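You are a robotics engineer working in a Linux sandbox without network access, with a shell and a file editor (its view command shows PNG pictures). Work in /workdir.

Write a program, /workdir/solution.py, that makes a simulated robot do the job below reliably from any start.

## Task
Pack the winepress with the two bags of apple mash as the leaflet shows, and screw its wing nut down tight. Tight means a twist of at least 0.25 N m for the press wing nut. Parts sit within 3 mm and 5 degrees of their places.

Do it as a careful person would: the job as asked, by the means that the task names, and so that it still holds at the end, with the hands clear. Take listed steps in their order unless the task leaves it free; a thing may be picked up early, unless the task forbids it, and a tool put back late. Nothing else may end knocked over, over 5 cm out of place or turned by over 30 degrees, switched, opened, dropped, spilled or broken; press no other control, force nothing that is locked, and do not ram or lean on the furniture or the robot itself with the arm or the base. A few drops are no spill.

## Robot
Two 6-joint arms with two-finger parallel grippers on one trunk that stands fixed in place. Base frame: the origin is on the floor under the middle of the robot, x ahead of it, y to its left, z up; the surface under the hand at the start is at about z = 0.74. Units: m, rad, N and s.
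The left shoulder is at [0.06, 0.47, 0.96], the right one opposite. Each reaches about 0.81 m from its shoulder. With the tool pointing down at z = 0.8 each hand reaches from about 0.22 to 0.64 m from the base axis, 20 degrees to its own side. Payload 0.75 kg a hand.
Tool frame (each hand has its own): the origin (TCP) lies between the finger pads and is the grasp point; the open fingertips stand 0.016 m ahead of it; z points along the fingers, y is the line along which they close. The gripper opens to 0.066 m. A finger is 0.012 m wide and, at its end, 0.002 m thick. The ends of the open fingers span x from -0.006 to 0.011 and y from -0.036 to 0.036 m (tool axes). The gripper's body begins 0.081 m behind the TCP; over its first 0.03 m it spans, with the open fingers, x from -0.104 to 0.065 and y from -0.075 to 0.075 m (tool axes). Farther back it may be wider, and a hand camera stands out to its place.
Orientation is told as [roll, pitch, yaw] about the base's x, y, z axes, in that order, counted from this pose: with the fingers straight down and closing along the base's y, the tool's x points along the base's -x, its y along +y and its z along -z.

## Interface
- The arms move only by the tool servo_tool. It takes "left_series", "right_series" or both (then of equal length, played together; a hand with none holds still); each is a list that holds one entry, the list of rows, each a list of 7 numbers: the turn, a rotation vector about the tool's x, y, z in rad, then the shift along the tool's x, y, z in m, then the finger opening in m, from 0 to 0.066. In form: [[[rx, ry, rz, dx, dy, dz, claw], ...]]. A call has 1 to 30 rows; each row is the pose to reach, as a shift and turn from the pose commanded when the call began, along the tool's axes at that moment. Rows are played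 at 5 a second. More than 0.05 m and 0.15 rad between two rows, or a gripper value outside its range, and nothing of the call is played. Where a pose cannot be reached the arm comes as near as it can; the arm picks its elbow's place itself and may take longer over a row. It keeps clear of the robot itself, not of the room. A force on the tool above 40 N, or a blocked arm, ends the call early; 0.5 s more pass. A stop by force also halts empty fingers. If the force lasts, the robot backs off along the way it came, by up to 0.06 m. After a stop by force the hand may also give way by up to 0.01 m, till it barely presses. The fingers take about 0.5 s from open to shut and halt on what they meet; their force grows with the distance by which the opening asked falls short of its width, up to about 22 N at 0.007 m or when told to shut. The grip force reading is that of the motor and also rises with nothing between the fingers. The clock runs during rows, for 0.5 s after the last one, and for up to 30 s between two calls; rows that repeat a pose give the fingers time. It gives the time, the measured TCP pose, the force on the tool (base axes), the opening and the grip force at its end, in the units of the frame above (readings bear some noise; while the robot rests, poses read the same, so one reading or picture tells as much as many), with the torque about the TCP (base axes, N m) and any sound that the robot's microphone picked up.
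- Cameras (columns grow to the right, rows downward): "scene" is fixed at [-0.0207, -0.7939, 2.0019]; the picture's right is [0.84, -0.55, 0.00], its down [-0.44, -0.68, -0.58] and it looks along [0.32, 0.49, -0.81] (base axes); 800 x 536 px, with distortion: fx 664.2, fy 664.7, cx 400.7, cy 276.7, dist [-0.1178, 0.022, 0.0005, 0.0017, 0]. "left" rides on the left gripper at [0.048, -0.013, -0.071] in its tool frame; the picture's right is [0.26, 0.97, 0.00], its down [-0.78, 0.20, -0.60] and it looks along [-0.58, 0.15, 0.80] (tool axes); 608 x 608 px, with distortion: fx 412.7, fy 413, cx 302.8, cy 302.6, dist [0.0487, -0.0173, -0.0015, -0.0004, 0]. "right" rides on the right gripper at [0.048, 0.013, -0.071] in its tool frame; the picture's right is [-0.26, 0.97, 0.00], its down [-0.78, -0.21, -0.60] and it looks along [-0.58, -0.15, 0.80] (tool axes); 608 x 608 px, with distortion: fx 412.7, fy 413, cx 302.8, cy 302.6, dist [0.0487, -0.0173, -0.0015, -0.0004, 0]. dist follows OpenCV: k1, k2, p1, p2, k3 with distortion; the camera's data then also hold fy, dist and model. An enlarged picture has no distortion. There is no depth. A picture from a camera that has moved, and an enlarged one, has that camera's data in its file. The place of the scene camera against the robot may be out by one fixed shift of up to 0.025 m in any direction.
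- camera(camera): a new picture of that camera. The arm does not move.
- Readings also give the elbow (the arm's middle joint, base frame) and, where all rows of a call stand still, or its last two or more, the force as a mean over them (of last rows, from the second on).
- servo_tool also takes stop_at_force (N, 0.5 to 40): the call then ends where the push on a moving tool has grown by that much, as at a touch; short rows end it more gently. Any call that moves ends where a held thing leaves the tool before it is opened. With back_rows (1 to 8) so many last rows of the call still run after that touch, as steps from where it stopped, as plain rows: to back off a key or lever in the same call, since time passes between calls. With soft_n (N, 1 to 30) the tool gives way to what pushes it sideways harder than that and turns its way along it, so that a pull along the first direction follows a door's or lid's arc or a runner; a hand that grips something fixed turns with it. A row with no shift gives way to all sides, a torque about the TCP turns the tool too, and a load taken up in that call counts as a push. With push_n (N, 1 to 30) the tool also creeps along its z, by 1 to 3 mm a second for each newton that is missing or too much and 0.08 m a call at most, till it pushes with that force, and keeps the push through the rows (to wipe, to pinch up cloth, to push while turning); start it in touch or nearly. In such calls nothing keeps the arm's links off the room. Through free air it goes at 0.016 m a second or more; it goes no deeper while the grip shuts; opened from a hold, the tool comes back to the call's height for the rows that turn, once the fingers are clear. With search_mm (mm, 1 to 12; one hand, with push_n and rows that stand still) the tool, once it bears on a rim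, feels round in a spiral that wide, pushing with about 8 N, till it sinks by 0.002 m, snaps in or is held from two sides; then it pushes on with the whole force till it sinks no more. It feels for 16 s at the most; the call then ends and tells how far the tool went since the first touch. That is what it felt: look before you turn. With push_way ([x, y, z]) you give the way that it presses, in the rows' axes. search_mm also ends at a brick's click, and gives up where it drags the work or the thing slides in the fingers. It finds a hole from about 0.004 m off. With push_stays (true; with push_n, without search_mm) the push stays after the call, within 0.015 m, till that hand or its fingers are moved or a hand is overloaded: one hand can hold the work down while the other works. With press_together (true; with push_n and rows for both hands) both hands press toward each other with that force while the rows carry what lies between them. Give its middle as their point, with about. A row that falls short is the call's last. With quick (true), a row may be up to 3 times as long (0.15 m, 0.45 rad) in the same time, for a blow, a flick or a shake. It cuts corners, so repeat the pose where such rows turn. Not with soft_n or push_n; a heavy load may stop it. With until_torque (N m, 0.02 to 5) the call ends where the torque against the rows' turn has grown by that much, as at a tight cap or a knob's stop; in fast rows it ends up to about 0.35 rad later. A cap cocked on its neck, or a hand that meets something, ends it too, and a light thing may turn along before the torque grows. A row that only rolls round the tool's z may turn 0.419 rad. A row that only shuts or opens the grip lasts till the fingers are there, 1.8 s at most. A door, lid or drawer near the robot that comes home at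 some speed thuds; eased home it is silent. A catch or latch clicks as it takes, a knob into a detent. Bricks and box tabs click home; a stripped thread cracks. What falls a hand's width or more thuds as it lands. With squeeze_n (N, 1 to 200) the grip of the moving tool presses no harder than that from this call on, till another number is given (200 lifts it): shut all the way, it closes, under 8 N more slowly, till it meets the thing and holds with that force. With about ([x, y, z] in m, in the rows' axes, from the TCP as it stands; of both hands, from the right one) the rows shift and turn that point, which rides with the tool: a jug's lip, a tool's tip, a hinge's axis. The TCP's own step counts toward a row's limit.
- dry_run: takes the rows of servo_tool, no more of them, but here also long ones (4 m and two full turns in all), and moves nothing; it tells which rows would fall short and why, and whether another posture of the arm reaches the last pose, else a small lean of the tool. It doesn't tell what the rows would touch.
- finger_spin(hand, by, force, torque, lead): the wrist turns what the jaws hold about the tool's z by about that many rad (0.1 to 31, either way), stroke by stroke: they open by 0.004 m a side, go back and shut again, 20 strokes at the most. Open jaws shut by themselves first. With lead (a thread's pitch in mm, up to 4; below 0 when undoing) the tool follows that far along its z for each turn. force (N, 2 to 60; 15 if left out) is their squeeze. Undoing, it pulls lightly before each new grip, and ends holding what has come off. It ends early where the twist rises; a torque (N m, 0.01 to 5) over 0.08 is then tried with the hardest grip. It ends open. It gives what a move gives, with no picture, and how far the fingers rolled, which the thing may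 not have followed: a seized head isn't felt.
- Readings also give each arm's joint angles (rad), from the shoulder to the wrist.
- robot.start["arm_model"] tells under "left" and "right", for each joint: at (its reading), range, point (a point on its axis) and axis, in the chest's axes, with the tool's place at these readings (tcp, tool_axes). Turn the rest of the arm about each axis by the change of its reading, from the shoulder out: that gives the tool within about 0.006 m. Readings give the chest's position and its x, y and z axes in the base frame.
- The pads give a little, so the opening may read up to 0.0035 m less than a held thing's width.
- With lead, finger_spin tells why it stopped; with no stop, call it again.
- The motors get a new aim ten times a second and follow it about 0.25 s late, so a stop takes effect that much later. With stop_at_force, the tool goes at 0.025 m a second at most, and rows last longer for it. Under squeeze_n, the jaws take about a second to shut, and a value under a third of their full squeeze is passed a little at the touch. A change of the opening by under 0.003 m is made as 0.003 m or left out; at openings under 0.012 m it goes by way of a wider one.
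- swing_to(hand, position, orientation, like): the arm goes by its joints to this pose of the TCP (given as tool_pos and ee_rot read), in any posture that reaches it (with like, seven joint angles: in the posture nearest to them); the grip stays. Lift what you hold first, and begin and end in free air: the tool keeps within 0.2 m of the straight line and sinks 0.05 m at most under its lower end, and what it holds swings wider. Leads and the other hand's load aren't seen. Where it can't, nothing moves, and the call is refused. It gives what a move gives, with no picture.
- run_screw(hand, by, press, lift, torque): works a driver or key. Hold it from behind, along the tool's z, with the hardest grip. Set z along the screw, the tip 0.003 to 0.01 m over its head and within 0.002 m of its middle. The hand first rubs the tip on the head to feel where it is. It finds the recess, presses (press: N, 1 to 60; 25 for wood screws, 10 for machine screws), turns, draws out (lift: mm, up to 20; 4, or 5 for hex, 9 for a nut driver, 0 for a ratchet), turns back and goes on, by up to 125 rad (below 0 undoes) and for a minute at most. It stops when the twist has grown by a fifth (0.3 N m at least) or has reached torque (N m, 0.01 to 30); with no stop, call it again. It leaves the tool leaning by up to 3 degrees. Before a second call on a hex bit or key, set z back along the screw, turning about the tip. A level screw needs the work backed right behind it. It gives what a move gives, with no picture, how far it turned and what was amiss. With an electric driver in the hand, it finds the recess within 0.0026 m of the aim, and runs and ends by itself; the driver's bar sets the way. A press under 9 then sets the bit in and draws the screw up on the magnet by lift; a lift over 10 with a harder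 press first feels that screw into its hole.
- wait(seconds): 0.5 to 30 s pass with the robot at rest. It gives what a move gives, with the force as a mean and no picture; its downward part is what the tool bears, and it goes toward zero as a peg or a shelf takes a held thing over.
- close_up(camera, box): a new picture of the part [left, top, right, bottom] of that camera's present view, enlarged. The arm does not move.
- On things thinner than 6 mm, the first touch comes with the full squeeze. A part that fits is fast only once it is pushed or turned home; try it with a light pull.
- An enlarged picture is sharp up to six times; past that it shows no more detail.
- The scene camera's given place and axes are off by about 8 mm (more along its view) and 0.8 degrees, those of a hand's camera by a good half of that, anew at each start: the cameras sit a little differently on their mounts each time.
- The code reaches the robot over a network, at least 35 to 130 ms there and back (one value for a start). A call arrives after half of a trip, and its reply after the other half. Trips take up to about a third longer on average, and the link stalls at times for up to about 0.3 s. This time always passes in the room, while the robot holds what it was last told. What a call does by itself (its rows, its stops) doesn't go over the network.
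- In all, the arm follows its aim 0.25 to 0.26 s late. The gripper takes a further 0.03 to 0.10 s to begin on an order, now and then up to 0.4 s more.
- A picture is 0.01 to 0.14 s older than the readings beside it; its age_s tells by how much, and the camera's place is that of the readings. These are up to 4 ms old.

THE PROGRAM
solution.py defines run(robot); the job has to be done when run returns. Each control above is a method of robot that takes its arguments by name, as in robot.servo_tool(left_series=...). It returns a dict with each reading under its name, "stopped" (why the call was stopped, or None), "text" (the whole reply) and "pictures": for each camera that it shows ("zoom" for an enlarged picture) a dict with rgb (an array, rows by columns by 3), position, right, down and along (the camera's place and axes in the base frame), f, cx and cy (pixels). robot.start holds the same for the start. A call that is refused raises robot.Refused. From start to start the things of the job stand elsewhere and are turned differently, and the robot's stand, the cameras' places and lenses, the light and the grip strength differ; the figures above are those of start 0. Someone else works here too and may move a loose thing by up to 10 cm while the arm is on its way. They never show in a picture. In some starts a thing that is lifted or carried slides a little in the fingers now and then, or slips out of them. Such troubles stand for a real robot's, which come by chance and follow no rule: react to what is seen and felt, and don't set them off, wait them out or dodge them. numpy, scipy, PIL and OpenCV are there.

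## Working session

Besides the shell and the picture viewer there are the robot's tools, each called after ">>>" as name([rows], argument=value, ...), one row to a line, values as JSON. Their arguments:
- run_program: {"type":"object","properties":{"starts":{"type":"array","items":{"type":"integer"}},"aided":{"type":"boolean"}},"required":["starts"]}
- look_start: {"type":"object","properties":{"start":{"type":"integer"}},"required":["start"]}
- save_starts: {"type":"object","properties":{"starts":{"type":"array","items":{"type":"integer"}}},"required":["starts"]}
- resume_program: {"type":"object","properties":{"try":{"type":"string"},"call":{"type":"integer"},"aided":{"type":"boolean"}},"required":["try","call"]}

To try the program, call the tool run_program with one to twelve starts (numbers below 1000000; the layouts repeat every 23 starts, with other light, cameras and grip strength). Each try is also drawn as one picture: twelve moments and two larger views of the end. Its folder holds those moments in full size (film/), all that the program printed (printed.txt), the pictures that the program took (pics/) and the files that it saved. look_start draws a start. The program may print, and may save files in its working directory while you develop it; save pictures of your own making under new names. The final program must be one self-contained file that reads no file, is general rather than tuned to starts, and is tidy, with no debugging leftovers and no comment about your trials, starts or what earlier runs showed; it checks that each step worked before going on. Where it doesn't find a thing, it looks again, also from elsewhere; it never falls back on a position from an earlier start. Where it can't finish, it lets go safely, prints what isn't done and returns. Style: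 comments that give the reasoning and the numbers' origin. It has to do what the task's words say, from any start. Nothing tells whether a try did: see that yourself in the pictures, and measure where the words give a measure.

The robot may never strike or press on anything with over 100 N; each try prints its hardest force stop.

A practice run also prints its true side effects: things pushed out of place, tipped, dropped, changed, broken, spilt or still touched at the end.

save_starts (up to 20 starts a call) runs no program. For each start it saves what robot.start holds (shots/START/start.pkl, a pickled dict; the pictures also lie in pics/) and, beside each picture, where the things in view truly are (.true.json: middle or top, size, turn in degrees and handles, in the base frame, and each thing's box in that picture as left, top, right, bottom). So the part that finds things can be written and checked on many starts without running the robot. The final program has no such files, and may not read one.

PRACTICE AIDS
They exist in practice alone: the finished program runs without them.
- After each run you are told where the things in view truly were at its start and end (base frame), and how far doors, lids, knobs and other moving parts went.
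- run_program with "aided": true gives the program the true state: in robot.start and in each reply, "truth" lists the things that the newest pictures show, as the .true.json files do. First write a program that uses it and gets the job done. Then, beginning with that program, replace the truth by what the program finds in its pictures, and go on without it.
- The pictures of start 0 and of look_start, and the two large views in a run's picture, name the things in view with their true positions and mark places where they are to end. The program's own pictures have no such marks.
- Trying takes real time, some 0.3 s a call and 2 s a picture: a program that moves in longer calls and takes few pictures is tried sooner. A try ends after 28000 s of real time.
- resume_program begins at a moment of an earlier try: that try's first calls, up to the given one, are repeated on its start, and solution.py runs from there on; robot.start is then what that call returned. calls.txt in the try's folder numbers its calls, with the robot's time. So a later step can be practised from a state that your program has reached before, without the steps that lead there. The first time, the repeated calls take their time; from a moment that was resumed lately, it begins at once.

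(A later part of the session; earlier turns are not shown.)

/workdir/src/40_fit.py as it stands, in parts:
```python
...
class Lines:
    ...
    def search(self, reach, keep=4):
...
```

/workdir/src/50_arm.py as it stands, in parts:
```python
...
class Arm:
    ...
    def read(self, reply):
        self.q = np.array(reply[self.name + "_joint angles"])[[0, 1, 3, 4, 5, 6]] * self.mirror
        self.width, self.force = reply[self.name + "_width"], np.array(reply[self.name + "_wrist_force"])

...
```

```bash
cd /workdir && cat > dev/drift.py <<'E'
import glob,re,numpy as np
np.set_printoptions(precision=2,suppress=True,linewidth=200)
pairs=[];alld={}
num=lambda s:[float(v) for v in re.findall(r'-?\d+\.\d+',s)]
for f in sorted(glob.glob('/workdir/runs/03[4-9]_*/log.txt')+glob.glob('/workdir/runs/04*_*/log.txt')):
    L=open(f).read().split('\n'); c=None; last={}; pick=None
    for i,l in enumerate(L):
        if ' PICK ' in l: pick=re.search(r'site \[.*',l).group(0)+l.split('PICK')[1].split('[')[0]; at=num(l.split('[')[2])[:2]
        if ' centred <' in l: c=num(l.split('<')[1].split('>')[0])
        elif ' PUT f' in l and c is not None:
            kind=re.search(r'PUT f\d+ ([a-z ]+) (True|False)',l).group(1); p=num(l.split('<')[1].split('>')[0])
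            d=np.array([p[0]-c[0],p[1]-c[1],p[5]-c[5]]); c=None
            alld.setdefault(kind,[]).append(d)
            straight='SET STRAIGHT' in L[i+1]
            if straight and kind in last: pairs.append((kind,last[kind][0],d,last[kind][1]==pick,f.split('/')[3],np.array(p)[[0,1,5]]))
            last[kind]=(d,pick)
for k,v in alld.items(): v=np.array(v); print(k,len(v),v.mean(0),v.std(0))
for p in pairs: print(*p)
for same in (True,False):
    a=np.array([p[1][:2] for p in pairs if p[3]==same]).ravel(); b=np.array([p[2][:2] for p in pairs if p[3]==same]).ravel()
    print(same,len(a)//2,'gain',(a@b)/(a@a),'rms before',np.sqrt((b**2).mean()),'after',np.sqrt(((b-(a@b)/(a@a)*a)**2).mean()))
E
python3 dev/drift.py
```

```text
bag 104 [-0.58 -0.39 -0.11] [0.69 0.77 1.25]
basket half 83 [-0.14  0.03 -0.02] [0.82 0.66 0.39]
pin 83 [-0.1   0.13 -0.07] [0.64 0.45 0.73]
board 69 [-0.17 -0.09 -0.05] [0.47 0.4  0.19]
block 135 [-0.    0.06 -0.  ] [0.25 0.4  0.41]
bag [-0.6 -1.  -0.5] [-0.1 -0.3 -0.2] True 036_start207 [-0.6 -0.7 -0.2]
bag [-1.3 -0.8  1.1] [ 0.1 -1.5  0.2] False 036_start208 [ 0.3 -3.   0.1]
bag [ 0.1 -1.5  0.2] [ 0.2 -0.9  0.3] True 036_start208 [ 0.8 -1.9  0.3]
bag [-0.7 -0.5  0. ] [-0.7 -1.2 -0.2] False 036_start210 [-1.1 -1.8 -0.4]
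bag [-0.7 -1.2 -0.2] [ 0.6 -1.1  0. ] True 036_start210 [ 1.1 -0.3 -0.1]
pin [ 0.6  0.7 -1.5] [-1.4  0.2 -0.9] True 036_start210 [-0.9  0.2 -1. ]
block [-0.1  0.8  0. ] [ 0.3  0.8 -0.1] True 036_start210 [ 0.7  0.8 -0.1]
bag [-0.8 -1.1  0. ] [-0.5 -0.3  0.2] False 036_start211 [-0.9 -0.2  0.3]
bag [-1.9 -0.2  0.3] [ 0.1 -1.1 -0.3] False 036_start212 [ 0.2 -2.3 -0.3]
bag [ 0.1 -1.1 -0.3] [0.3 0.5 0.1] False 036_start212 [-0.9 -0.4 -0. ]
pin [-1.4  1.1 -0.2] [-0.5 -0.5 -0.6] False 036_start213 [-0.9 -0.6 -0.7]
basket half [0.5 0.  0.1] [-0.3 -0.5  0.2] True 036_start214 [-0.9  0.3  0.2]
bag [-0.8 -0.7 -0.5] [ 0.  -0.7  0.1] False 036_start215 [-0.6 -0.5  0.1]
pin [ 1.5 -0.2 -0.8] [-0.6 -0.1 -0.6] False 036_start215 [ 0.   0.1 -1. ]
bag [-1.7  0.8  0.7] [-0.5  0.5  0.3] True 036_start216 [-0.6  0.6  0.3]
bag [-0.7  0.9 -0.1] [-0.2 -0.1  0.4] True 036_start218 [-0.2 -0.1  0. ]
basket half [-0.1  2.   0.8] [-0.3 -0.9  0.2] False 036_start218 [-0.8 -0.6  0.2]
bag [-2.2 -2.  -0.8] [-0.1  0.1  0.4] False 037_start11504 [0.4 0.8 0.3]
pin [0.3 1.7 1.3] [-0.2  0.6 -0.3] True 037_start11504 [-0.8  0.6 -0.2]
bag [ 0.  -1.4 -0.1] [-0.5  0.5  0.2] True 037_start219 [-0.6 -0.1 -0.5]
board [-3.6 -2.9 -0.9] [ 0.  -0.2 -0.1] True 037_start219 [ 0.2 -0.1  0. ]
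pin [-0.5  0.8 -0.8] [ 0.1  0.  -0.2] False 037_start219 [ 0.1 -0.6 -0.3]
basket half [ 2.8 -0.4 -1.1] [ 1.2  0.5 -0.4] False 037_start220 [ 0.9  0.3 -0.4]
block [-0.1  0.   0.2] [-0.1  0.1 -0.2] False 037_start223 [-0.2 -0.1 -0.1]
bag [-0.7 -0.2 -0.1] [-0.1 -0.9  0.4] False 037_start224 [-0.5 -2.1  0.4]
bag [-0.1 -0.9  0.4] [ 0.2 -1.6 -0.1] True 037_start224 [ 0.7 -2.6  0.1]
bag [ 0.2 -1.6 -0.1] [ 0.4 -1.8  0.1] True 037_start224 [-0.4 -2.5  0.2]
basket half [ 0.4 -0.5  0. ] [-0.4  0.1 -0.1] False 037_start224 [ 0.  -0.2 -0.3]
pin [-0.1  0.5 -0.4] [ 0.2 -0.1  0. ] False 037_start224 [ 0.2 -0.1 -0.3]
bag [-0.3 -0.8 -0.1] [-0.2 -0.5  0. ] False 037_start225 [ 0.1 -0.9 -0.2]
pin [-0.1 -0.7 -1. ] [ 1.   0.3 -2.2] False 037_start226 [ 1.1  0.2 -2.4]
basket half [-0.1 -0.5 -0. ] [-0.2  0.9 -0.1] False 037_start230 [ 0.1  0.5 -0.1]
basket half [-1.2  0.3  1. ] [ 0.6 -0.2  1.3] False 037_start4607 [ 0.5 -0.4  1.6]
basket half [ 0.6 -0.2  1.3] [0.  0.1 0.2] True 037_start4607 [-0.3  0.7  0.3]
bag [-1.5  0.9 -0.1] [-0.3  0.3  0.5] True 040_start231 [-0.3  1.   0.5]
bag [-1.8  0.3  0.2] [ 0.  -1.8 -0.1] False 040_start231 [ 0.2 -2.6  0. ]
bag [ 0.  -1.8 -0.1] [ 0.7 -0.8  0.1] True 040_start231 [ 0.1 -1.9  0.1]
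bag [-1.4 -0.9  0. ] [ 0.  -0.2  0.1] True 040_start232 [-0.2 -0.4  0.4]
block [0.  0.3 0.1] [ 0.   0.2 -0.2] True 040_start232 [ 0.5  0.5 -0. ]
bag [-0.7 -1.2  0. ] [ 0.  -0.5 -0.3] True 040_start233 [-1.4 -1.  -0.2]
pin [ 1.   0.7 -0.8] [-0.4 -0.1  0. ] True 040_start233 [-0.6 -0.3  0.1]
bag [-1.1 -0.6  0.5] [-0.1 -0.4 -0.1] False 040_start234 [-0.8 -0.   0. ]
bag [-1.4 -1.8 -0.4] [ 0.1  0.6 -0.1] False 040_start234 [-0.9  1.   0.2]
bag [-0.4  0.1  0.1] [-0.2  0.   0.5] False 040_start235 [-0.3  0.3  0.6]
bag [-0.8  0.5  0.2] [-0.1  0.1  0.3] True 040_start236 [-0.1 -0.9  0.2]
bag [-1.1  0.  -1. ] [-0.3  0.6  0.1] True 040_start236 [-0.5 -0.7  0.4]
pin [ 0.4  0.7 -0.8] [ 0.1  0.  -0.3] False 040_start236 [ 0.7  0.1 -0.3]
pin [ 0.1  0.  -0.3] [-0.4 -0.3 -1.5] False 040_start236 [-0.2 -0.5 -1.3]
basket half [ 3.3 -0.7  0.8] [-0.3  0.3 -0.1] False 040_start237 [-0.  -0.2 -0.2]
bag [-1.  -1.9  0. ] [ 0.1 -1.5  0.2] True 040_start238 [-0.3 -2.8  0.3]
bag [ 0.1 -1.5  0.2] [-0.3 -1.4 -0.1] True 040_start238 [-2.1 -1.8 -0.3]
bag [-0.3 -1.4 -0.1] [ 0.3 -1.6  0. ] True 040_start238 [-0.3 -2.   0.1]
bag [ 0.3 -1.6  0. ] [-0.8 -2.1 -0.1] True 040_start238 [-0.9 -2.  -0.1]
bag [-0.8 -2.1 -0.1] [ 0.3 -2.1  0.4] True 040_start238 [ 0.2 -2.3  0.4]
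pin [1.1 0.3 0.9] [0.5 0.4 0.9] False 040_start238 [ 0.6 -0.4  0.9]
bag [ 0.3 -2.1  0.4] [-0.2  0.2  0.2] False 040_start238 [-0.3  0.5 -0. ]
basket half [2.3 1.7 0.7] [-1.   0.  -0.1] False 040_start4607 [-0.7 -0.4 -0.3]
pin [-0.4  0.8 -0.6] [-1.  -0.5  1.9] False 040_start4607 [-0.9 -0.2  1.6]
pin [-1.  -0.5  1.9] [-0.3  0.   0.9] False 040_start4607 [-0.1  0.8  0.8]
True 27 gain 0.35535617183251766 rms before 0.7683556275386876 after 0.6468010981159794
False 32 gain -0.023546907919196926 rms before 0.5707725028415437 after 0.5701598031877982
```

```bash
cd /workdir && ls runs/040_start238 | grep -vE "\.jpg$|\.pkl$"; ls tools dev | head -80; cat tools/sum.sh
```

```text
calls.txt
film
film.png
log.txt
pics
printed.txt
solution.py
dev:
acc.py
armfit.py
ba.py
base0.py
cam0.py
cam_true.py
colours.pkl
crankx.py
drift.py
env.py
exam.py
exam_all.py
exp_cal.py
exp_nut.py
exp_run.py
exp_tuck.py
hist.py
hook.py
inject.txt
kin0.py
lying_dry.py
normal.txt
nut_dbg.py
off.py
par1.pkl
par2.pkl
par3.pkl
par3_old.pkl
park_dbg.py
pin_dbg.py
pin_dbg2.py
plan_dry.py
presses.pkl
rel.py
resume.txt
scene_test.py
scenecams.pkl
shapes_p.py
slides.py
stats.py
survey_test.py
tip_dbg.py
top.py
util.py
views2.pkl

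tools:
build.py
crops.py
ed.py
mont.py
show.sh
sum.sh
#!/bin/bash
# summary of troubles per run of a batch
for d in /workdir/runs/$1_*; do echo "$(basename $d): $(tail -1 $d/log.txt) | picks $(grep -c PICK $d/log.txt) straight $(grep -c STRAIGHT $d/log.txt) tookoff $(grep -c 'TOOK OFF' $d/log.txt) setdown $(grep -c 'SET DOWN' $d/log.txt) shove $(grep -c SHOVED $d/log.txt)"; grep -E "TROUBLE|Traceback" $d/log.txt | sed 's/stopped in row.*hand)://; s/; the commanded.*//' | cut -c1-120 | head -${2:-8} | sed 's/^/      /'; done
```

```bash
cd /workdir && cat > dev/bagstat.py <<'E'
import glob,re,numpy as np
np.set_printoptions(precision=2,suppress=True,linewidth=200)
num=lambda s:[float(v) for v in re.findall(r'-?\d+\.\d+',s)]
by={}
for f in sorted(glob.glob('/workdir/runs/03[4-9]_*/log.txt')+glob.glob('/workdir/runs/04*_*/log.txt')):
    L=open(f).read().split('\n'); cur=[]; row=[]
    for l in L:
        if 'EXAMINE' in l: cur=[]
        m=re.search(r'PUT f\d+ ([a-z ]+) (True|False) (\d+)',l)
        if m: cur.append((m.group(1),num(l.split('<')[1].split('>')[0]),int(m.group(3))))
        if 'CHECKED' in l:
            kinds=[c[0] for c in cur]; stage='block' if 'block' in kinds else 'board' if 'board' in kinds else 'pin' if 'pin' in kinds else 'basket' if 'basket half' in kinds else 'bag'
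            for k,v,n in cur: by.setdefault((k,stage),[]).append([v[0],v[1],v[5]])
for k in sorted(by): v=np.array(by[k]); r=np.hypot(v[:,0],v[:,1]); print(k,len(v),'mean',v.mean(0),'sd',v.std(0),'r95 %.1f max %.1f'%(np.percentile(r,95),r.max()))
E
python3 dev/bagstat.py; sed -n 1,86p src/25_parts.py | grep -n -iE "bag|rib" 
```

```text
('bag', 'bag') 76 mean [-0.47 -0.28 -0.18] sd [0.61 0.87 0.62] r95 2.1 max 3.0
('bag', 'basket') 72 mean [-1.01 -0.23 -0.1 ] sd [0.62 0.85 0.7 ] r95 2.3 max 2.9
('bag', 'pin') 74 mean [-0.99 -0.28 -0.14] sd [0.57 0.83 0.71] r95 2.2 max 3.1
('basket half', 'basket') 74 mean [-0.39 -0.02 -0.09] sd [0.58 0.63 0.34] r95 1.5 max 1.9
('basket half', 'block') 200 mean [ 0.2   0.04 -0.05] sd [0.71 0.53 0.4 ] r95 1.6 max 2.7
('basket half', 'board') 76 mean [ 0.17  0.07 -0.11] sd [0.81 0.62 0.38] r95 1.7 max 3.3
('basket half', 'pin') 76 mean [-0.4  -0.03 -0.09] sd [0.5  0.48 0.42] r95 1.4 max 1.6
('block', 'block') 227 mean [-0.03  0.08 -0.19] sd [0.66 0.53 0.73] r95 1.4 max 3.7
('board', 'block') 145 mean [-0.14 -0.08 -0.12] sd [0.46 0.48 0.31] r95 1.3 max 1.7
('board', 'board') 76 mean [-0.11 -0.04 -0.05] sd [0.47 0.45 0.24] r95 1.2 max 1.4
('pin', 'block') 192 mean [-0.15  0.1   0.27] sd [0.84 0.49 1.3 ] r95 1.7 max 2.2
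('pin', 'board') 76 mean [-0.02  0.17  0.51] sd [0.93 0.56 1.56] r95 2.3 max 2.7
('pin', 'pin') 76 mean [-0.18  0.13  0.14] sd [0.64 0.49 0.94] r95 1.4 max 2.0
6:    """Origin on the table under the spindle, the spout towards -x, the rib along y. Pieces reach
8:    rib = [[(-1.5, y, 51), (1.5, y, 51), (1.5, y, 67.5), (0, y, 72), (-1.5, y, 67.5)] for y in (-80, 80)]
10:              (RED, rib), (BLACK, lathe([(6.7, 55), (6.7, 226.5), (5, 228.6)], 16))]
18:def bag_shape():
76:PRESS, BAG, BASKET, BOARD, PIN, NUT = (press_shape(), bag_shape(), basket_shape(), board_shape(),
```

```bash
cd /workdir && cat > dev/bagtrue.py <<'E'
import glob,re,numpy as np
np.set_printoptions(precision=2,suppress=True,linewidth=200)
num=lambda s:[float(v) for v in re.findall(r'-?\d+\.\d+',s)]
by={}
for f in sorted(glob.glob('/workdir/runs/02[0-9]_*/log.txt')+glob.glob('/workdir/runs/03*_*/log.txt')):
    L=open(f).read().split('\n'); cur=[]
    for l in L:
        if 'EXAMINE' in l: cur=[]
        m=re.search(r'PUT f\d+ ([a-z ]+) (True|False) (\d+)',l)
        if m: cur.append((m.group(1),num(l.split('<')[1].split('>')[0]),num(l.split('TRUE')[1].split('>')[0]) if 'TRUE <' in l else None))
        if 'CHECKED' in l:
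            kinds=[c[0] for c in cur]; stage='block' if 'block' in kinds else 'board' if 'board' in kinds else 'pin' if 'pin' in kinds else 'basket' if 'basket half' in kinds else 'bag'
            for k,v,t in cur:
                if t and k=='bag': by.setdefault((k,stage),[]).append([v[0],v[1],t[0],t[1],v[0]-t[0],v[1]-t[1]])
for k in sorted(by): v=np.array(by[k]); print(k,len(v),'meas,true,diff mean',np.median(v,0),'sd',v.std(0))
E
python3 dev/bagtrue.py; grep -h FINAL runs/02*/log.txt runs/03*/log.txt | grep -oE "bag<[^>]*>" | tail -40 | tr '\n' ' '
```

```text
('bag', 'bag') 33 meas,true,diff mean [-0.5  0.  -1.   0.   0.3  0. ] sd [0.74 0.6  0.78 0.7  0.39 0.39]
('bag', 'basket') 19 meas,true,diff mean [-0.9 -0.3 -1.   0.  -0.5 -0.2] sd [0.65 0.63 0.82 0.6  0.47 0.34]
('bag', 'board') 1 meas,true,diff mean [-1.   0.3 -1.   1.   0.  -0.7] sd [0. 0. 0. 0. 0. 0.]
('bag', 'pin') 29 meas,true,diff mean [-1.2  0.1 -1.   0.  -0.5 -0.2] sd [0.68 0.57 0.67 0.61 0.45 0.39]
bag<-2 0 0 | 2> bag<-1 -0 0 | -2> bag<-2 2 0 | -3> bag<1 0 0 | 0> bag<-1 -3 0 | 2> bag<-0 1 0 | 0> bag<-1 -1 0 | 0> bag<0 -1 0 | 0> bag<-1 1 -0 | 2> bag<-1 -1 -0 | 0> bag<-1 -0 0 | 0> bag<-1 1 0 | -1> bag<0 0 0 | 0> bag<-1 -0 0 | 0> bag<-1 0 -0 | 1> bag<-1 1 -0 | 0> bag<-0 0 0 | 0> bag<-2 -0 0 | 0> bag<-0 1 0 | 1> bag<-1 1 0 | 0> bag<-1 1 0 | 0> bag<-1 -1 0 | 0> bag<-0 -0 0 | -1> bag<-1 -0 0 | 0> bag<3 1 0 | 0> bag<-0 -1 0 | 1> bag<-1 0 0 | 1> bag<1 -1 0 | 0> bag<-1 -0 -0 | 0> bag<0 0 0 | 0> bag<0 -0 -0 | 0> bag<-1 1 -0 | -1> bag<-2 -0 0 | -1> bag<1 0 0 | 0> bag<-0.9 -0 0 | -180> bag<-0.9 -1 -0 | -180> bag<1 1 0 | 0> bag<-1 0 0 | 1> bag<-1 0 0 | 0> bag<1 0 -0 | 0> 
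```

```bash
cd /workdir && cat src/10_math.py src/20_solid.py src/25_parts.py src/35_view.py
```

```text
from functools import lru_cache

import cv2
import numpy as np
from scipy import ndimage
from scipy.optimize import least_squares
from scipy.sparse.csgraph import dijkstra
from scipy.spatial import ConvexHull
from scipy.spatial.transform import Rotation

MM = 1e-3
DEG = np.pi / 180
TABLE = 0.74                        # height of the work top, from the task sheet
UP = np.array([0.0, 0.0, 1.0])


# ---------------------------------------------------------------- poses (4 x 4 matrices)

def turn(vector):
    return cv2.Rodrigues(np.asarray(vector, float))[0]


def turn_of(rot):
    return Rotation.from_matrix(rot).as_rotvec()


def about(axis, angle):
    """Rotations about x, y or z (axis 0, 1, 2) for an array of angles."""
    out, i, j = np.zeros(np.shape(angle) + (3, 3)), (axis + 1) % 3, (axis + 2) % 3
    out[..., axis, axis] = 1
    out[..., i, i] = out[..., j, j] = np.cos(angle)
    out[..., j, i], out[..., i, j] = np.sin(angle), -np.sin(angle)
    return out


def pose(at=(0, 0, 0), rot=np.eye(3)):
    out = np.zeros(np.shape(at)[:-1] + (4, 4))
    out[..., :3, :3], out[..., :3, 3], out[..., 3, 3] = rot, at, 1
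    return out


def flat(x=0.0, y=0.0, z=0.0, yaw=0.0):
    return pose((x, y, z), about(2, yaw))


def inv(t):
    return pose(-t[:3, :3].T @ t[:3, 3], t[:3, :3].T)


def apply(t, points):
    return np.asarray(points) @ t[:3, :3].T + t[:3, 3]


def step(six):
    """The pose for a shift (first three numbers) and a rotation vector (last three)."""
    return pose(six[:3], turn(six[3:]))


def step_of(t):
    return np.r_[t[:3, 3], turn_of(t[:3, :3])]


def shifted(t, by):
    return pose(t[..., :3, 3] + by, t[..., :3, :3])


def yaw_of(t):
    return np.arctan2(t[1, 0] - t[0, 1], t[0, 0] + t[1, 1])


def wrap(angle, period=2 * np.pi):
    return (angle + period / 2) % period - period / 2


def norm(v):
    return np.linalg.norm(v, axis=-1)


def unit(v):
    return v / np.maximum(norm(v), 1e-12)[..., None]


def square(axes):
    """The rotation nearest to three rounded axes."""
    u, _, v = np.linalg.svd(np.array(axes, float).T)
    return u @ v


# ---------------------------------------------------------------- solids

GREEN, RED, WOOD, BROWN, CLOTH, BLACK, PAPER, OTHER = range(8)


class Shape:
    """A union of convex pieces, each given as (colour, its corners in mm)."""

    def __init__(self, pieces):
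        corners, edges, sides, planes, owner = [], [], [], [], []
        for index, (_, points) in enumerate(pieces):
            points = np.reshape(points, (-1, 3)) * MM
            hull = ConvexHull(points)
            # Triangles that lie in one plane make one face, and only edges between faces are kept.
            face = (abs(hull.equations[:, None] - hull.equations).max(-1) < 1e-6).argmax(1)
            first, face = np.unique(face, return_inverse=True)
            triangle, corner = np.nonzero(face[:, None] < face[hull.neighbors])
            edges.append(sum(map(len, corners)) + hull.simplices[triangle[:, None], (corner[:, None] + (1, 2)) % 3])
            sides.append(sum(map(len, planes)) + np.c_[face[triangle], face[hull.neighbors[triangle, corner]]])
            owner += [index] * len(triangle)
            corners.append(points)
            planes.append(hull.equations[first] * (1, 1, 1, -1))
        self.pieces = corners
        self.colour = np.array([colour for colour, _ in pieces])
        self.corners, self.planes = np.vstack(corners), np.vstack(planes)
        self.edges, self.sides, self.owner = np.vstack(edges), np.vstack(sides), np.array(owner)
        self.middles = np.array([(p.min(0) + p.max(0)) / 2 for p in corners])
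        self.radii = np.array([norm(p - m).max() for p, m in zip(corners, self.middles)])
        self.middle = (self.corners.min(0) + self.corners.max(0)) / 2
        self.half = self.corners.max(0) - self.middle
        self.radius = norm(self.corners - self.middle).max()
        self.piece_planes, self.firsts = planes, np.cumsum([0] + [len(p) for p in planes[:-1]])

    def distance(self, points):
        """A lower bound of each point's distance from the shape; below zero inside it."""
        beyond = points @ self.planes[:, :3].T.astype(np.float32) - self.planes[:, 3].astype(np.float32)
        return np.maximum.reduceat(beyond, self.firsts, axis=1).min(1)

    @lru_cache
    def cloud(self, spacing):
        """Points on the corners, edges and faces, about `spacing` apart."""
        points = [self.corners] + [np.linspace(a, b, int(norm(b - a) / spacing) + 2) for a, b in self.corners[self.edges]]
        for corners, planes in zip(self.pieces, self.piece_planes):
            grid = np.stack(np.meshgrid(*map(np.arange, corners.min(0), corners.max(0), [spacing] * 3)), -1).reshape(-1, 3)
            beyond = grid @ planes[:, :3].T - planes[:, 3]
            skin = (beyond.max(1) < 1e-6) & (beyond.max(1) > -spacing)
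            points.append((grid - beyond.max(1)[:, None] * planes[beyond.argmax(1), :3])[skin])
        points = np.vstack(points)
        first = np.unique(np.round(points / spacing), axis=0, return_index=True)[1]
        return points[np.union1d(first, np.arange(len(self.corners) if len(self.corners) < 50 else 0))]

    def cast(self, origin, rays):
        """Distance, piece and face normal at which each unit ray first meets the shape."""
        depth, piece = np.full(len(rays), np.inf), np.zeros(len(rays), int)
        normal = np.zeros((len(rays), 3))
        to = self.middles - origin
        near = (rays @ to.T) ** 2 > (to ** 2).sum(1) - self.radii ** 2
        for index in np.flatnonzero(near.any(0)):
            which, planes = np.flatnonzero(near[:, index]), self.piece_planes[index]
            slope = rays[which] @ planes[:, :3].T
            reach = (planes[:, 3] - planes[:, :3] @ origin) / np.where(slope == 0, 1e-12, slope)
            enter = np.where(slope < 0, reach, -np.inf)
            leave = np.where(slope >= 0, reach, np.inf).min(1)
            face, first = enter.argmax(1), enter.max(1)
            hit = (first < leave) & (first > 0) & (first < depth[which])
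            which = which[hit]
            depth[which], piece[which], normal[which] = first[hit], index, planes[face[hit], :3]
        return depth, piece, normal


def prism(outline, low, high):
    return [[(x, y, z) for x, y in outline] for z in (low, high)]


def box(x0, x1, y0, y1, z0, z1):
    return prism([(x0, y0), (x1, y0), (x1, y1), (x0, y1)], z0, z1)


def arc(radius, start, end, count):
    return [(radius * np.cos(a), radius * np.sin(a)) for a in np.linspace(start, end, count)]


def lathe(profile, count, x=0.0, y=0.0):
    """A round piece about an upright axis; profile lists (radius, height)."""
    return [[(x + u, y + v, z) for u, v in arc(r, 0, 2 * np.pi, count + 1)[:-1]] for r, z in profile]


def hoop(section, start, end, count):
    """The pieces of a ring about z; section lists (radius, height)."""
    cuts = np.linspace(start, end, count + 1)
    return [[[(r * np.cos(a), r * np.sin(a), z) for r, z in section] for a in ends] for ends in zip(cuts, cuts[1:])]


def turned(rings, vector):
    return np.array(rings, float) @ turn(vector).T


def segment(radius, cut, count):
    """The part of a circle beyond the line x = cut."""
    half = np.arccos(cut / radius)
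    return arc(radius, -half, half, count)


# ---------------------------------------------------------------- the things (mm, measured in pictures)

def press_shape():
    """Origin on the table under the spindle, the spout towards -x, the rib along y. Pieces reach
    into one another, because a hollow corner shows only as a soft shadow and makes a poor edge."""
    rib = [[(-1.5, y, 51), (1.5, y, 51), (1.5, y, 67.5), (0, y, 72), (-1.5, y, 67.5)] for y in (-80, 80)]
    pieces = [(RED, lathe([(83.5, 49.5), (88, 56)], 24)), (RED, lathe([(55, 51), (55, 60.5), (52.1, 64)], 40)),
              (RED, rib), (BLACK, lathe([(6.7, 55), (6.7, 226.5), (5, 228.6)], 16))]
    pieces += [(RED, rings) for rings in hoop([(85, 70), (90, 70), (90, 57), (85, 51)], 0, 2 * np.pi, 48)]
    leg = [box(88, 100, -8.1, 8.1, 5.5, 0)[0], box(51, 74, -8.1, 8.1, 49.5, 0)[0]]
    for angle in (0, 120 * DEG, -120 * DEG):
        pieces += [(RED, turned(rings, (0, 0, angle))) for rings in (box(84.8, 121.3, -12.4, 12.4, 0, 5.5), leg)]
    return Shape(pieces + [(RED, box(-108, -89, -5.5, 5.5, 47, 54.5)), (RED, box(-115.5, -107, -5.5, 5.5, 37.5, 48.5))])


def bag_shape():
    """As for all half-round parts: origin under the middle of the arc, which bulges along x."""
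    levels = ((46.5, 12.8, 0), (51.5, 11, 6.2), (52.2, 9.9, 59.6), (50, 11.5, 65.5), (44, 13.9, 68.3))
    return Shape([(CLOTH, [[(x + 0.4, 0.98 * y, z) for x, y in segment(r, cut, 15)] for r, cut, z in levels])])


def basket_shape():
    pieces = [(WOOD, turned(box(57.4, 65, -9.1, 9.1, 0, 89.6), (0, 0, a))) for a in STAVES]
    for low, high in ((15.8, 30), (72, 86)):
        band = [(65.9, low), (67.5, low), (67.5, high), (65.9, high)]
        pieces += [(RED, rings) for rings in hoop(band, -85.8 * DEG, 85.8 * DEG, 16)]
    return Shape(pieces + [(RED, lathe([(6.85, 70), (6.85, 90)], 16, SOCKET[0], side * SOCKET[1])) for side in (1, -1)])


def board_shape():
    wing = [(2, 8.7)] + arc(55.1, 9.1 * DEG, 87.9 * DEG, 9)
    outlines = wing, [(x, -y) for x, y in wing], [(9, 8.7), (9, -8.7)] + arc(55.1, -9.1 * DEG, 9.1 * DEG, 3)
    return Shape([(BROWN, prism(outline, 0, 13.3)) for outline in outlines]
                 + [(BROWN, box(19.6, 37.2, -38.9, 38.9, 13.3, 29.3))])


def pin_shape():
    """Origin under the head, which is wide along x; the two prongs hang below."""
    head = [(-15.8, 0), (15.8, 0), (15.8, 16.7), (12, 19.9), (-12, 19.9), (-15.8, 16.7)]
    return Shape([(BLACK, [[(x, y, z) for x, z in head] for y in (-3.7, 3.7)])]
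                 + [(BLACK, lathe([(2.2, -24), (2.2, 0)], 12, side * SOCKET[0], 0)) for side in (1, -1)])


def nut_shape():
    """Origin under the flange, the wings along x."""
    pieces = [lathe([(34.1, 0), (34.1, 3.8), (15.5, 7.1)], 32), lathe([(15.5, 7.1), (15.5, 33.6)], 24)]
    for profile in ([(5.4, 10), (5.4, 47)], [(5.4, 46), (7.9, 51.4), (8, 57), (4, 61)]):
        pieces += [turned(lathe(profile, 12), (0, side * np.pi / 2, 0)) + (0, 0, 24.9) for side in (1, -1)]
    return Shape([(BLACK, rings) for rings in pieces])


def finger_pieces(side, fat=0.0):
    """In the tool's axes, with the gripping face at y = 0, and fatter all round if asked."""
    levels = ((-1.3, 8.7, 0, 1.7, 14), (-15.3, 16.3, 3.9, 19.5, -25), (-25, 22, 6, 24, -52))
    rings = np.array([box(x0 - fat, x1 + fat, y0 - fat, y1 + fat, z + fat, 0)[0]
                      for x0, x1, y0, y1, z in levels]) * (1, side, 1)
    return [(BLACK, rings[:2]), (BLACK, rings[1:]), (BLACK, np.array(box(-25, 31, 6, 24, -74, -42)) * (1, side, 1))]


def palm_shape(side):
    """Rail, motor, the housing behind the hand and the hand camera on its stalk."""
    boxes = ((-21, 21, -75, 75, -100, -74), (-39, 22, -30, 30, -165, -86), (-114, -39, -26, 26, -142, -96),
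             (21, 65, -13 * side - 13, -13 * side + 13, -96, -73))
    return Shape([(BLACK, box(*b)) for b in boxes])


@lru_cache
def limb_shape(length):
    return Shape([(BLACK, lathe([(42, -25), (42, length / MM + 25)], 8))])


STAVES = np.linspace(-75, 75, 8) * DEG
SOCKET = (10.8, 75.5)
PRESS, BAG, BASKET, BOARD, PIN, NUT = (press_shape(), bag_shape(), basket_shape(), board_shape(),
                                       pin_shape(), nut_shape())
BLOCK = Shape([(WOOD, box(-42.3, 42.3, -11.9, 11.9, 0.3, 21.5))])        # 85 x 24 x 22, less its rounded edges
HOLDER = Shape([(WOOD, box(-50, 50, -26, 26, 0, 30))])
FULL_HOLDER = Shape([(WOOD, box(-50, 50, -26, 26, 0, 30))] + [(BLACK, box(x - 4, x + 4, -16, 16, 30, 50)) for x in (26, -26)])
HOLES = [flat(x * MM, 0, 30 * MM, np.pi / 2) for x in (26, -26)]      # where the pins stand in their holder
FINGERS, FAT_FINGERS = ({side: Shape(finger_pieces(side, fat)) for side in (1, -1)} for fat in (0.0, 1.2))
FINGER_TIPS, FINGER_ROOTS = ({side: Shape(finger_pieces(side)[part]) for side in (1, -1)} for part in (slice(1), slice(1, 3)))
# An A3 sheet that leans back by 30 degrees, in strips so that its slope shows in the height map.
LEAFLET = Shape([(PAPER, [box(x, 151, -210, 210, z, z)[0] for x, z in ((0.577 * low, low), (0.577 * low + 25, low + 43))])
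                 for low in range(0, 257, 43)])


# ---------------------------------------------------------------- pictures

def colour_table():
    """The chance of each colour class for every RGB value, in steps of 4. Each class has its
    usual log(R/G) and log(G/B), and how common it is, at five levels of log brightness."""
    levels = (3.0, 4.0, 4.7, 5.3, 5.55)
    palette = {GREEN: ((-.17, -.17, -.17, -.10, -.06), (.33, .32, .27, .19, .13), (.1, .6, 2., 2., 1.), 0.75),
               RED: ((1.85, 1.5, 1.05, .65, .6), (.15, .28, .21, .10, .10), (2., 2., 2., .3, .0), 3.0),
               WOOD: ((.50, .39, .31, .14, .04), (.80, .68, .53, .34, .15), (.3, .7, 1., 1.5, 1.5), 1.1),
               BROWN: ((.68, .52, .42, .26, .18), (.85, .69, .57, .44, .35), (.3, 1., 1.2, .4, .1), 1.1),
               CLOTH: ((.18, .14, .11, .08, .03), (.45, .36, .29, .19, .06), (.0, .1, .7, 1.5, 1.5), 1.0),
               PAPER: ((.08, .08, .07, .05, .01), (.08, .08, .08, .05, .01), (.0, .0, .3, 1.2, 1.2), 1.0),
               BLACK: ((.10, .08, .05, .04, .02), (.13, .09, .05, .02, .01), (1.5, 1.5, .7, .1, .1), 1.0)}
    logs = np.log(np.indices((64, 64, 64), np.float32) * 4 + 9.5)
    bright = logs.mean(0)
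    spread = np.interp(bright, levels, (0.16, 0.09, 0.065, 0.05, 0.04))
    density = np.full((64, 64, 64, OTHER + 1), 2e-3, np.float32)
    for colour, (red, yellow, common, wider) in palette.items():
        red, yellow, common = (np.interp(bright, levels, row) for row in (red, yellow, common))
        miss = ((logs[0] - logs[1] - red) / wider) ** 2 + ((logs[1] - logs[2] - yellow) / 1.25) ** 2
        density[..., colour] += common * np.exp(-0.5 * miss / spread ** 2)
    return density / density.sum(-1, keepdims=True)


COLOURS = colour_table()
# Pale wood, brown wood, cloth and paper shade into one another, and black iron shines white in
# places. So a pixel of one class (row) counts in part for another (column).
ALIKE = np.eye(OTHER + 1, dtype=np.float32)
ALIKE[WOOD, BROWN] = ALIKE[BROWN, WOOD] = 0.7
ALIKE[WOOD, CLOTH] = ALIKE[CLOTH, WOOD] = ALIKE[CLOTH, PAPER] = ALIKE[PAPER, CLOTH] = 0.6
ALIKE[PAPER, BLACK] = ALIKE[PAPER, WOOD] = ALIKE[BLACK, PAPER] = 0.4


def colour_chances(rgb):
    index = rgb.astype(np.uint8) >> 2
    return COLOURS[index[..., 0], index[..., 1], index[..., 2]]


class View:
    """One picture, freed of lens distortion, and the camera that took it."""

    def __init__(self, picture, camera):
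        self.focal, self.centre = picture["f"], np.array([picture["cx"], picture["cy"]])
        self.camera, self.gain = camera, 1.0        # gain: pixels to a millimetre where it matters
        self.blockers, self.riders = [], []         # parts of the robot in the room, and on the camera
        rgb = np.asarray(picture["rgb"], np.uint8)
        self.size = np.array(rgb.shape[1::-1])
        if picture.get("dist") is not None:
            lens, plain = (np.array([[self.focal, 0, self.centre[0]], [0, fy, self.centre[1]], [0, 0, 1]])
                           for fy in (picture.get("fy", self.focal), self.focal))
            maps = cv2.initUndistortRectifyMap(lens, np.array(picture["dist"], float), None, plain,
                                               tuple(self.size), cv2.CV_32FC1)
            rgb = cv2.remap(rgb, *maps, cv2.INTER_CUBIC, borderMode=cv2.BORDER_REPLICATE)
        self.rgb = cv2.GaussianBlur(rgb.astype(np.float32), (0, 0), 0.7)

    @property
    def hiders(self):
        return self.blockers + [Body(b.shape, self.camera.pose @ b.pose) for b in self.riders]

    def flatten(self, seen):
        return seen[..., :2] / np.maximum(seen[..., 2:], 1e-3) * self.focal + self.centre

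    def project(self, points):
        return self.flatten(apply(inv(self.camera.pose), points))

    def rays(self, pixels):
        plane = (np.asarray(pixels, float) - self.centre) / self.focal
        return unit(np.concatenate([plane, np.ones_like(plane[..., :1])], -1)) @ self.camera.pose[:3, :3].T

    def on_level(self, pixels, height):
        origin, rays = self.camera.pose[:3, 3], self.rays(pixels)
        return origin + rays * (height - origin[2]) / np.minimum(rays[..., 2:], -1e-3)

    def grid(self, stride):
        return np.stack(np.meshgrid(*(np.arange(0, n, stride) for n in self.size)), -1)

    def inside(self, pixels, margin=0):
        return ((pixels >= margin) & (pixels <= self.size - 1 - margin)).all(-1)


def stated_pose(picture):
    return pose(picture["position"], square([picture[k] for k in ("right", "down", "along")]))


def stitched(whole, tiles, camera):
    """One view at twice the size, with enlarged pictures of the same camera pasted in."""
    view = View(whole, camera)
    view.rgb = cv2.resize(view.rgb, None, fx=2, fy=2, interpolation=cv2.INTER_LINEAR)
    view.focal, view.centre, view.size = 2 * view.focal, 2 * view.centre + 0.5, 2 * view.size
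    for tile in (View(picture, camera) for picture in tiles):
        scale = view.focal / tile.focal
        cv2.warpAffine(tile.rgb, np.c_[scale * np.eye(2), view.centre - scale * tile.centre], tuple(view.size),
                       view.rgb, borderMode=cv2.BORDER_TRANSPARENT)
    return view
```

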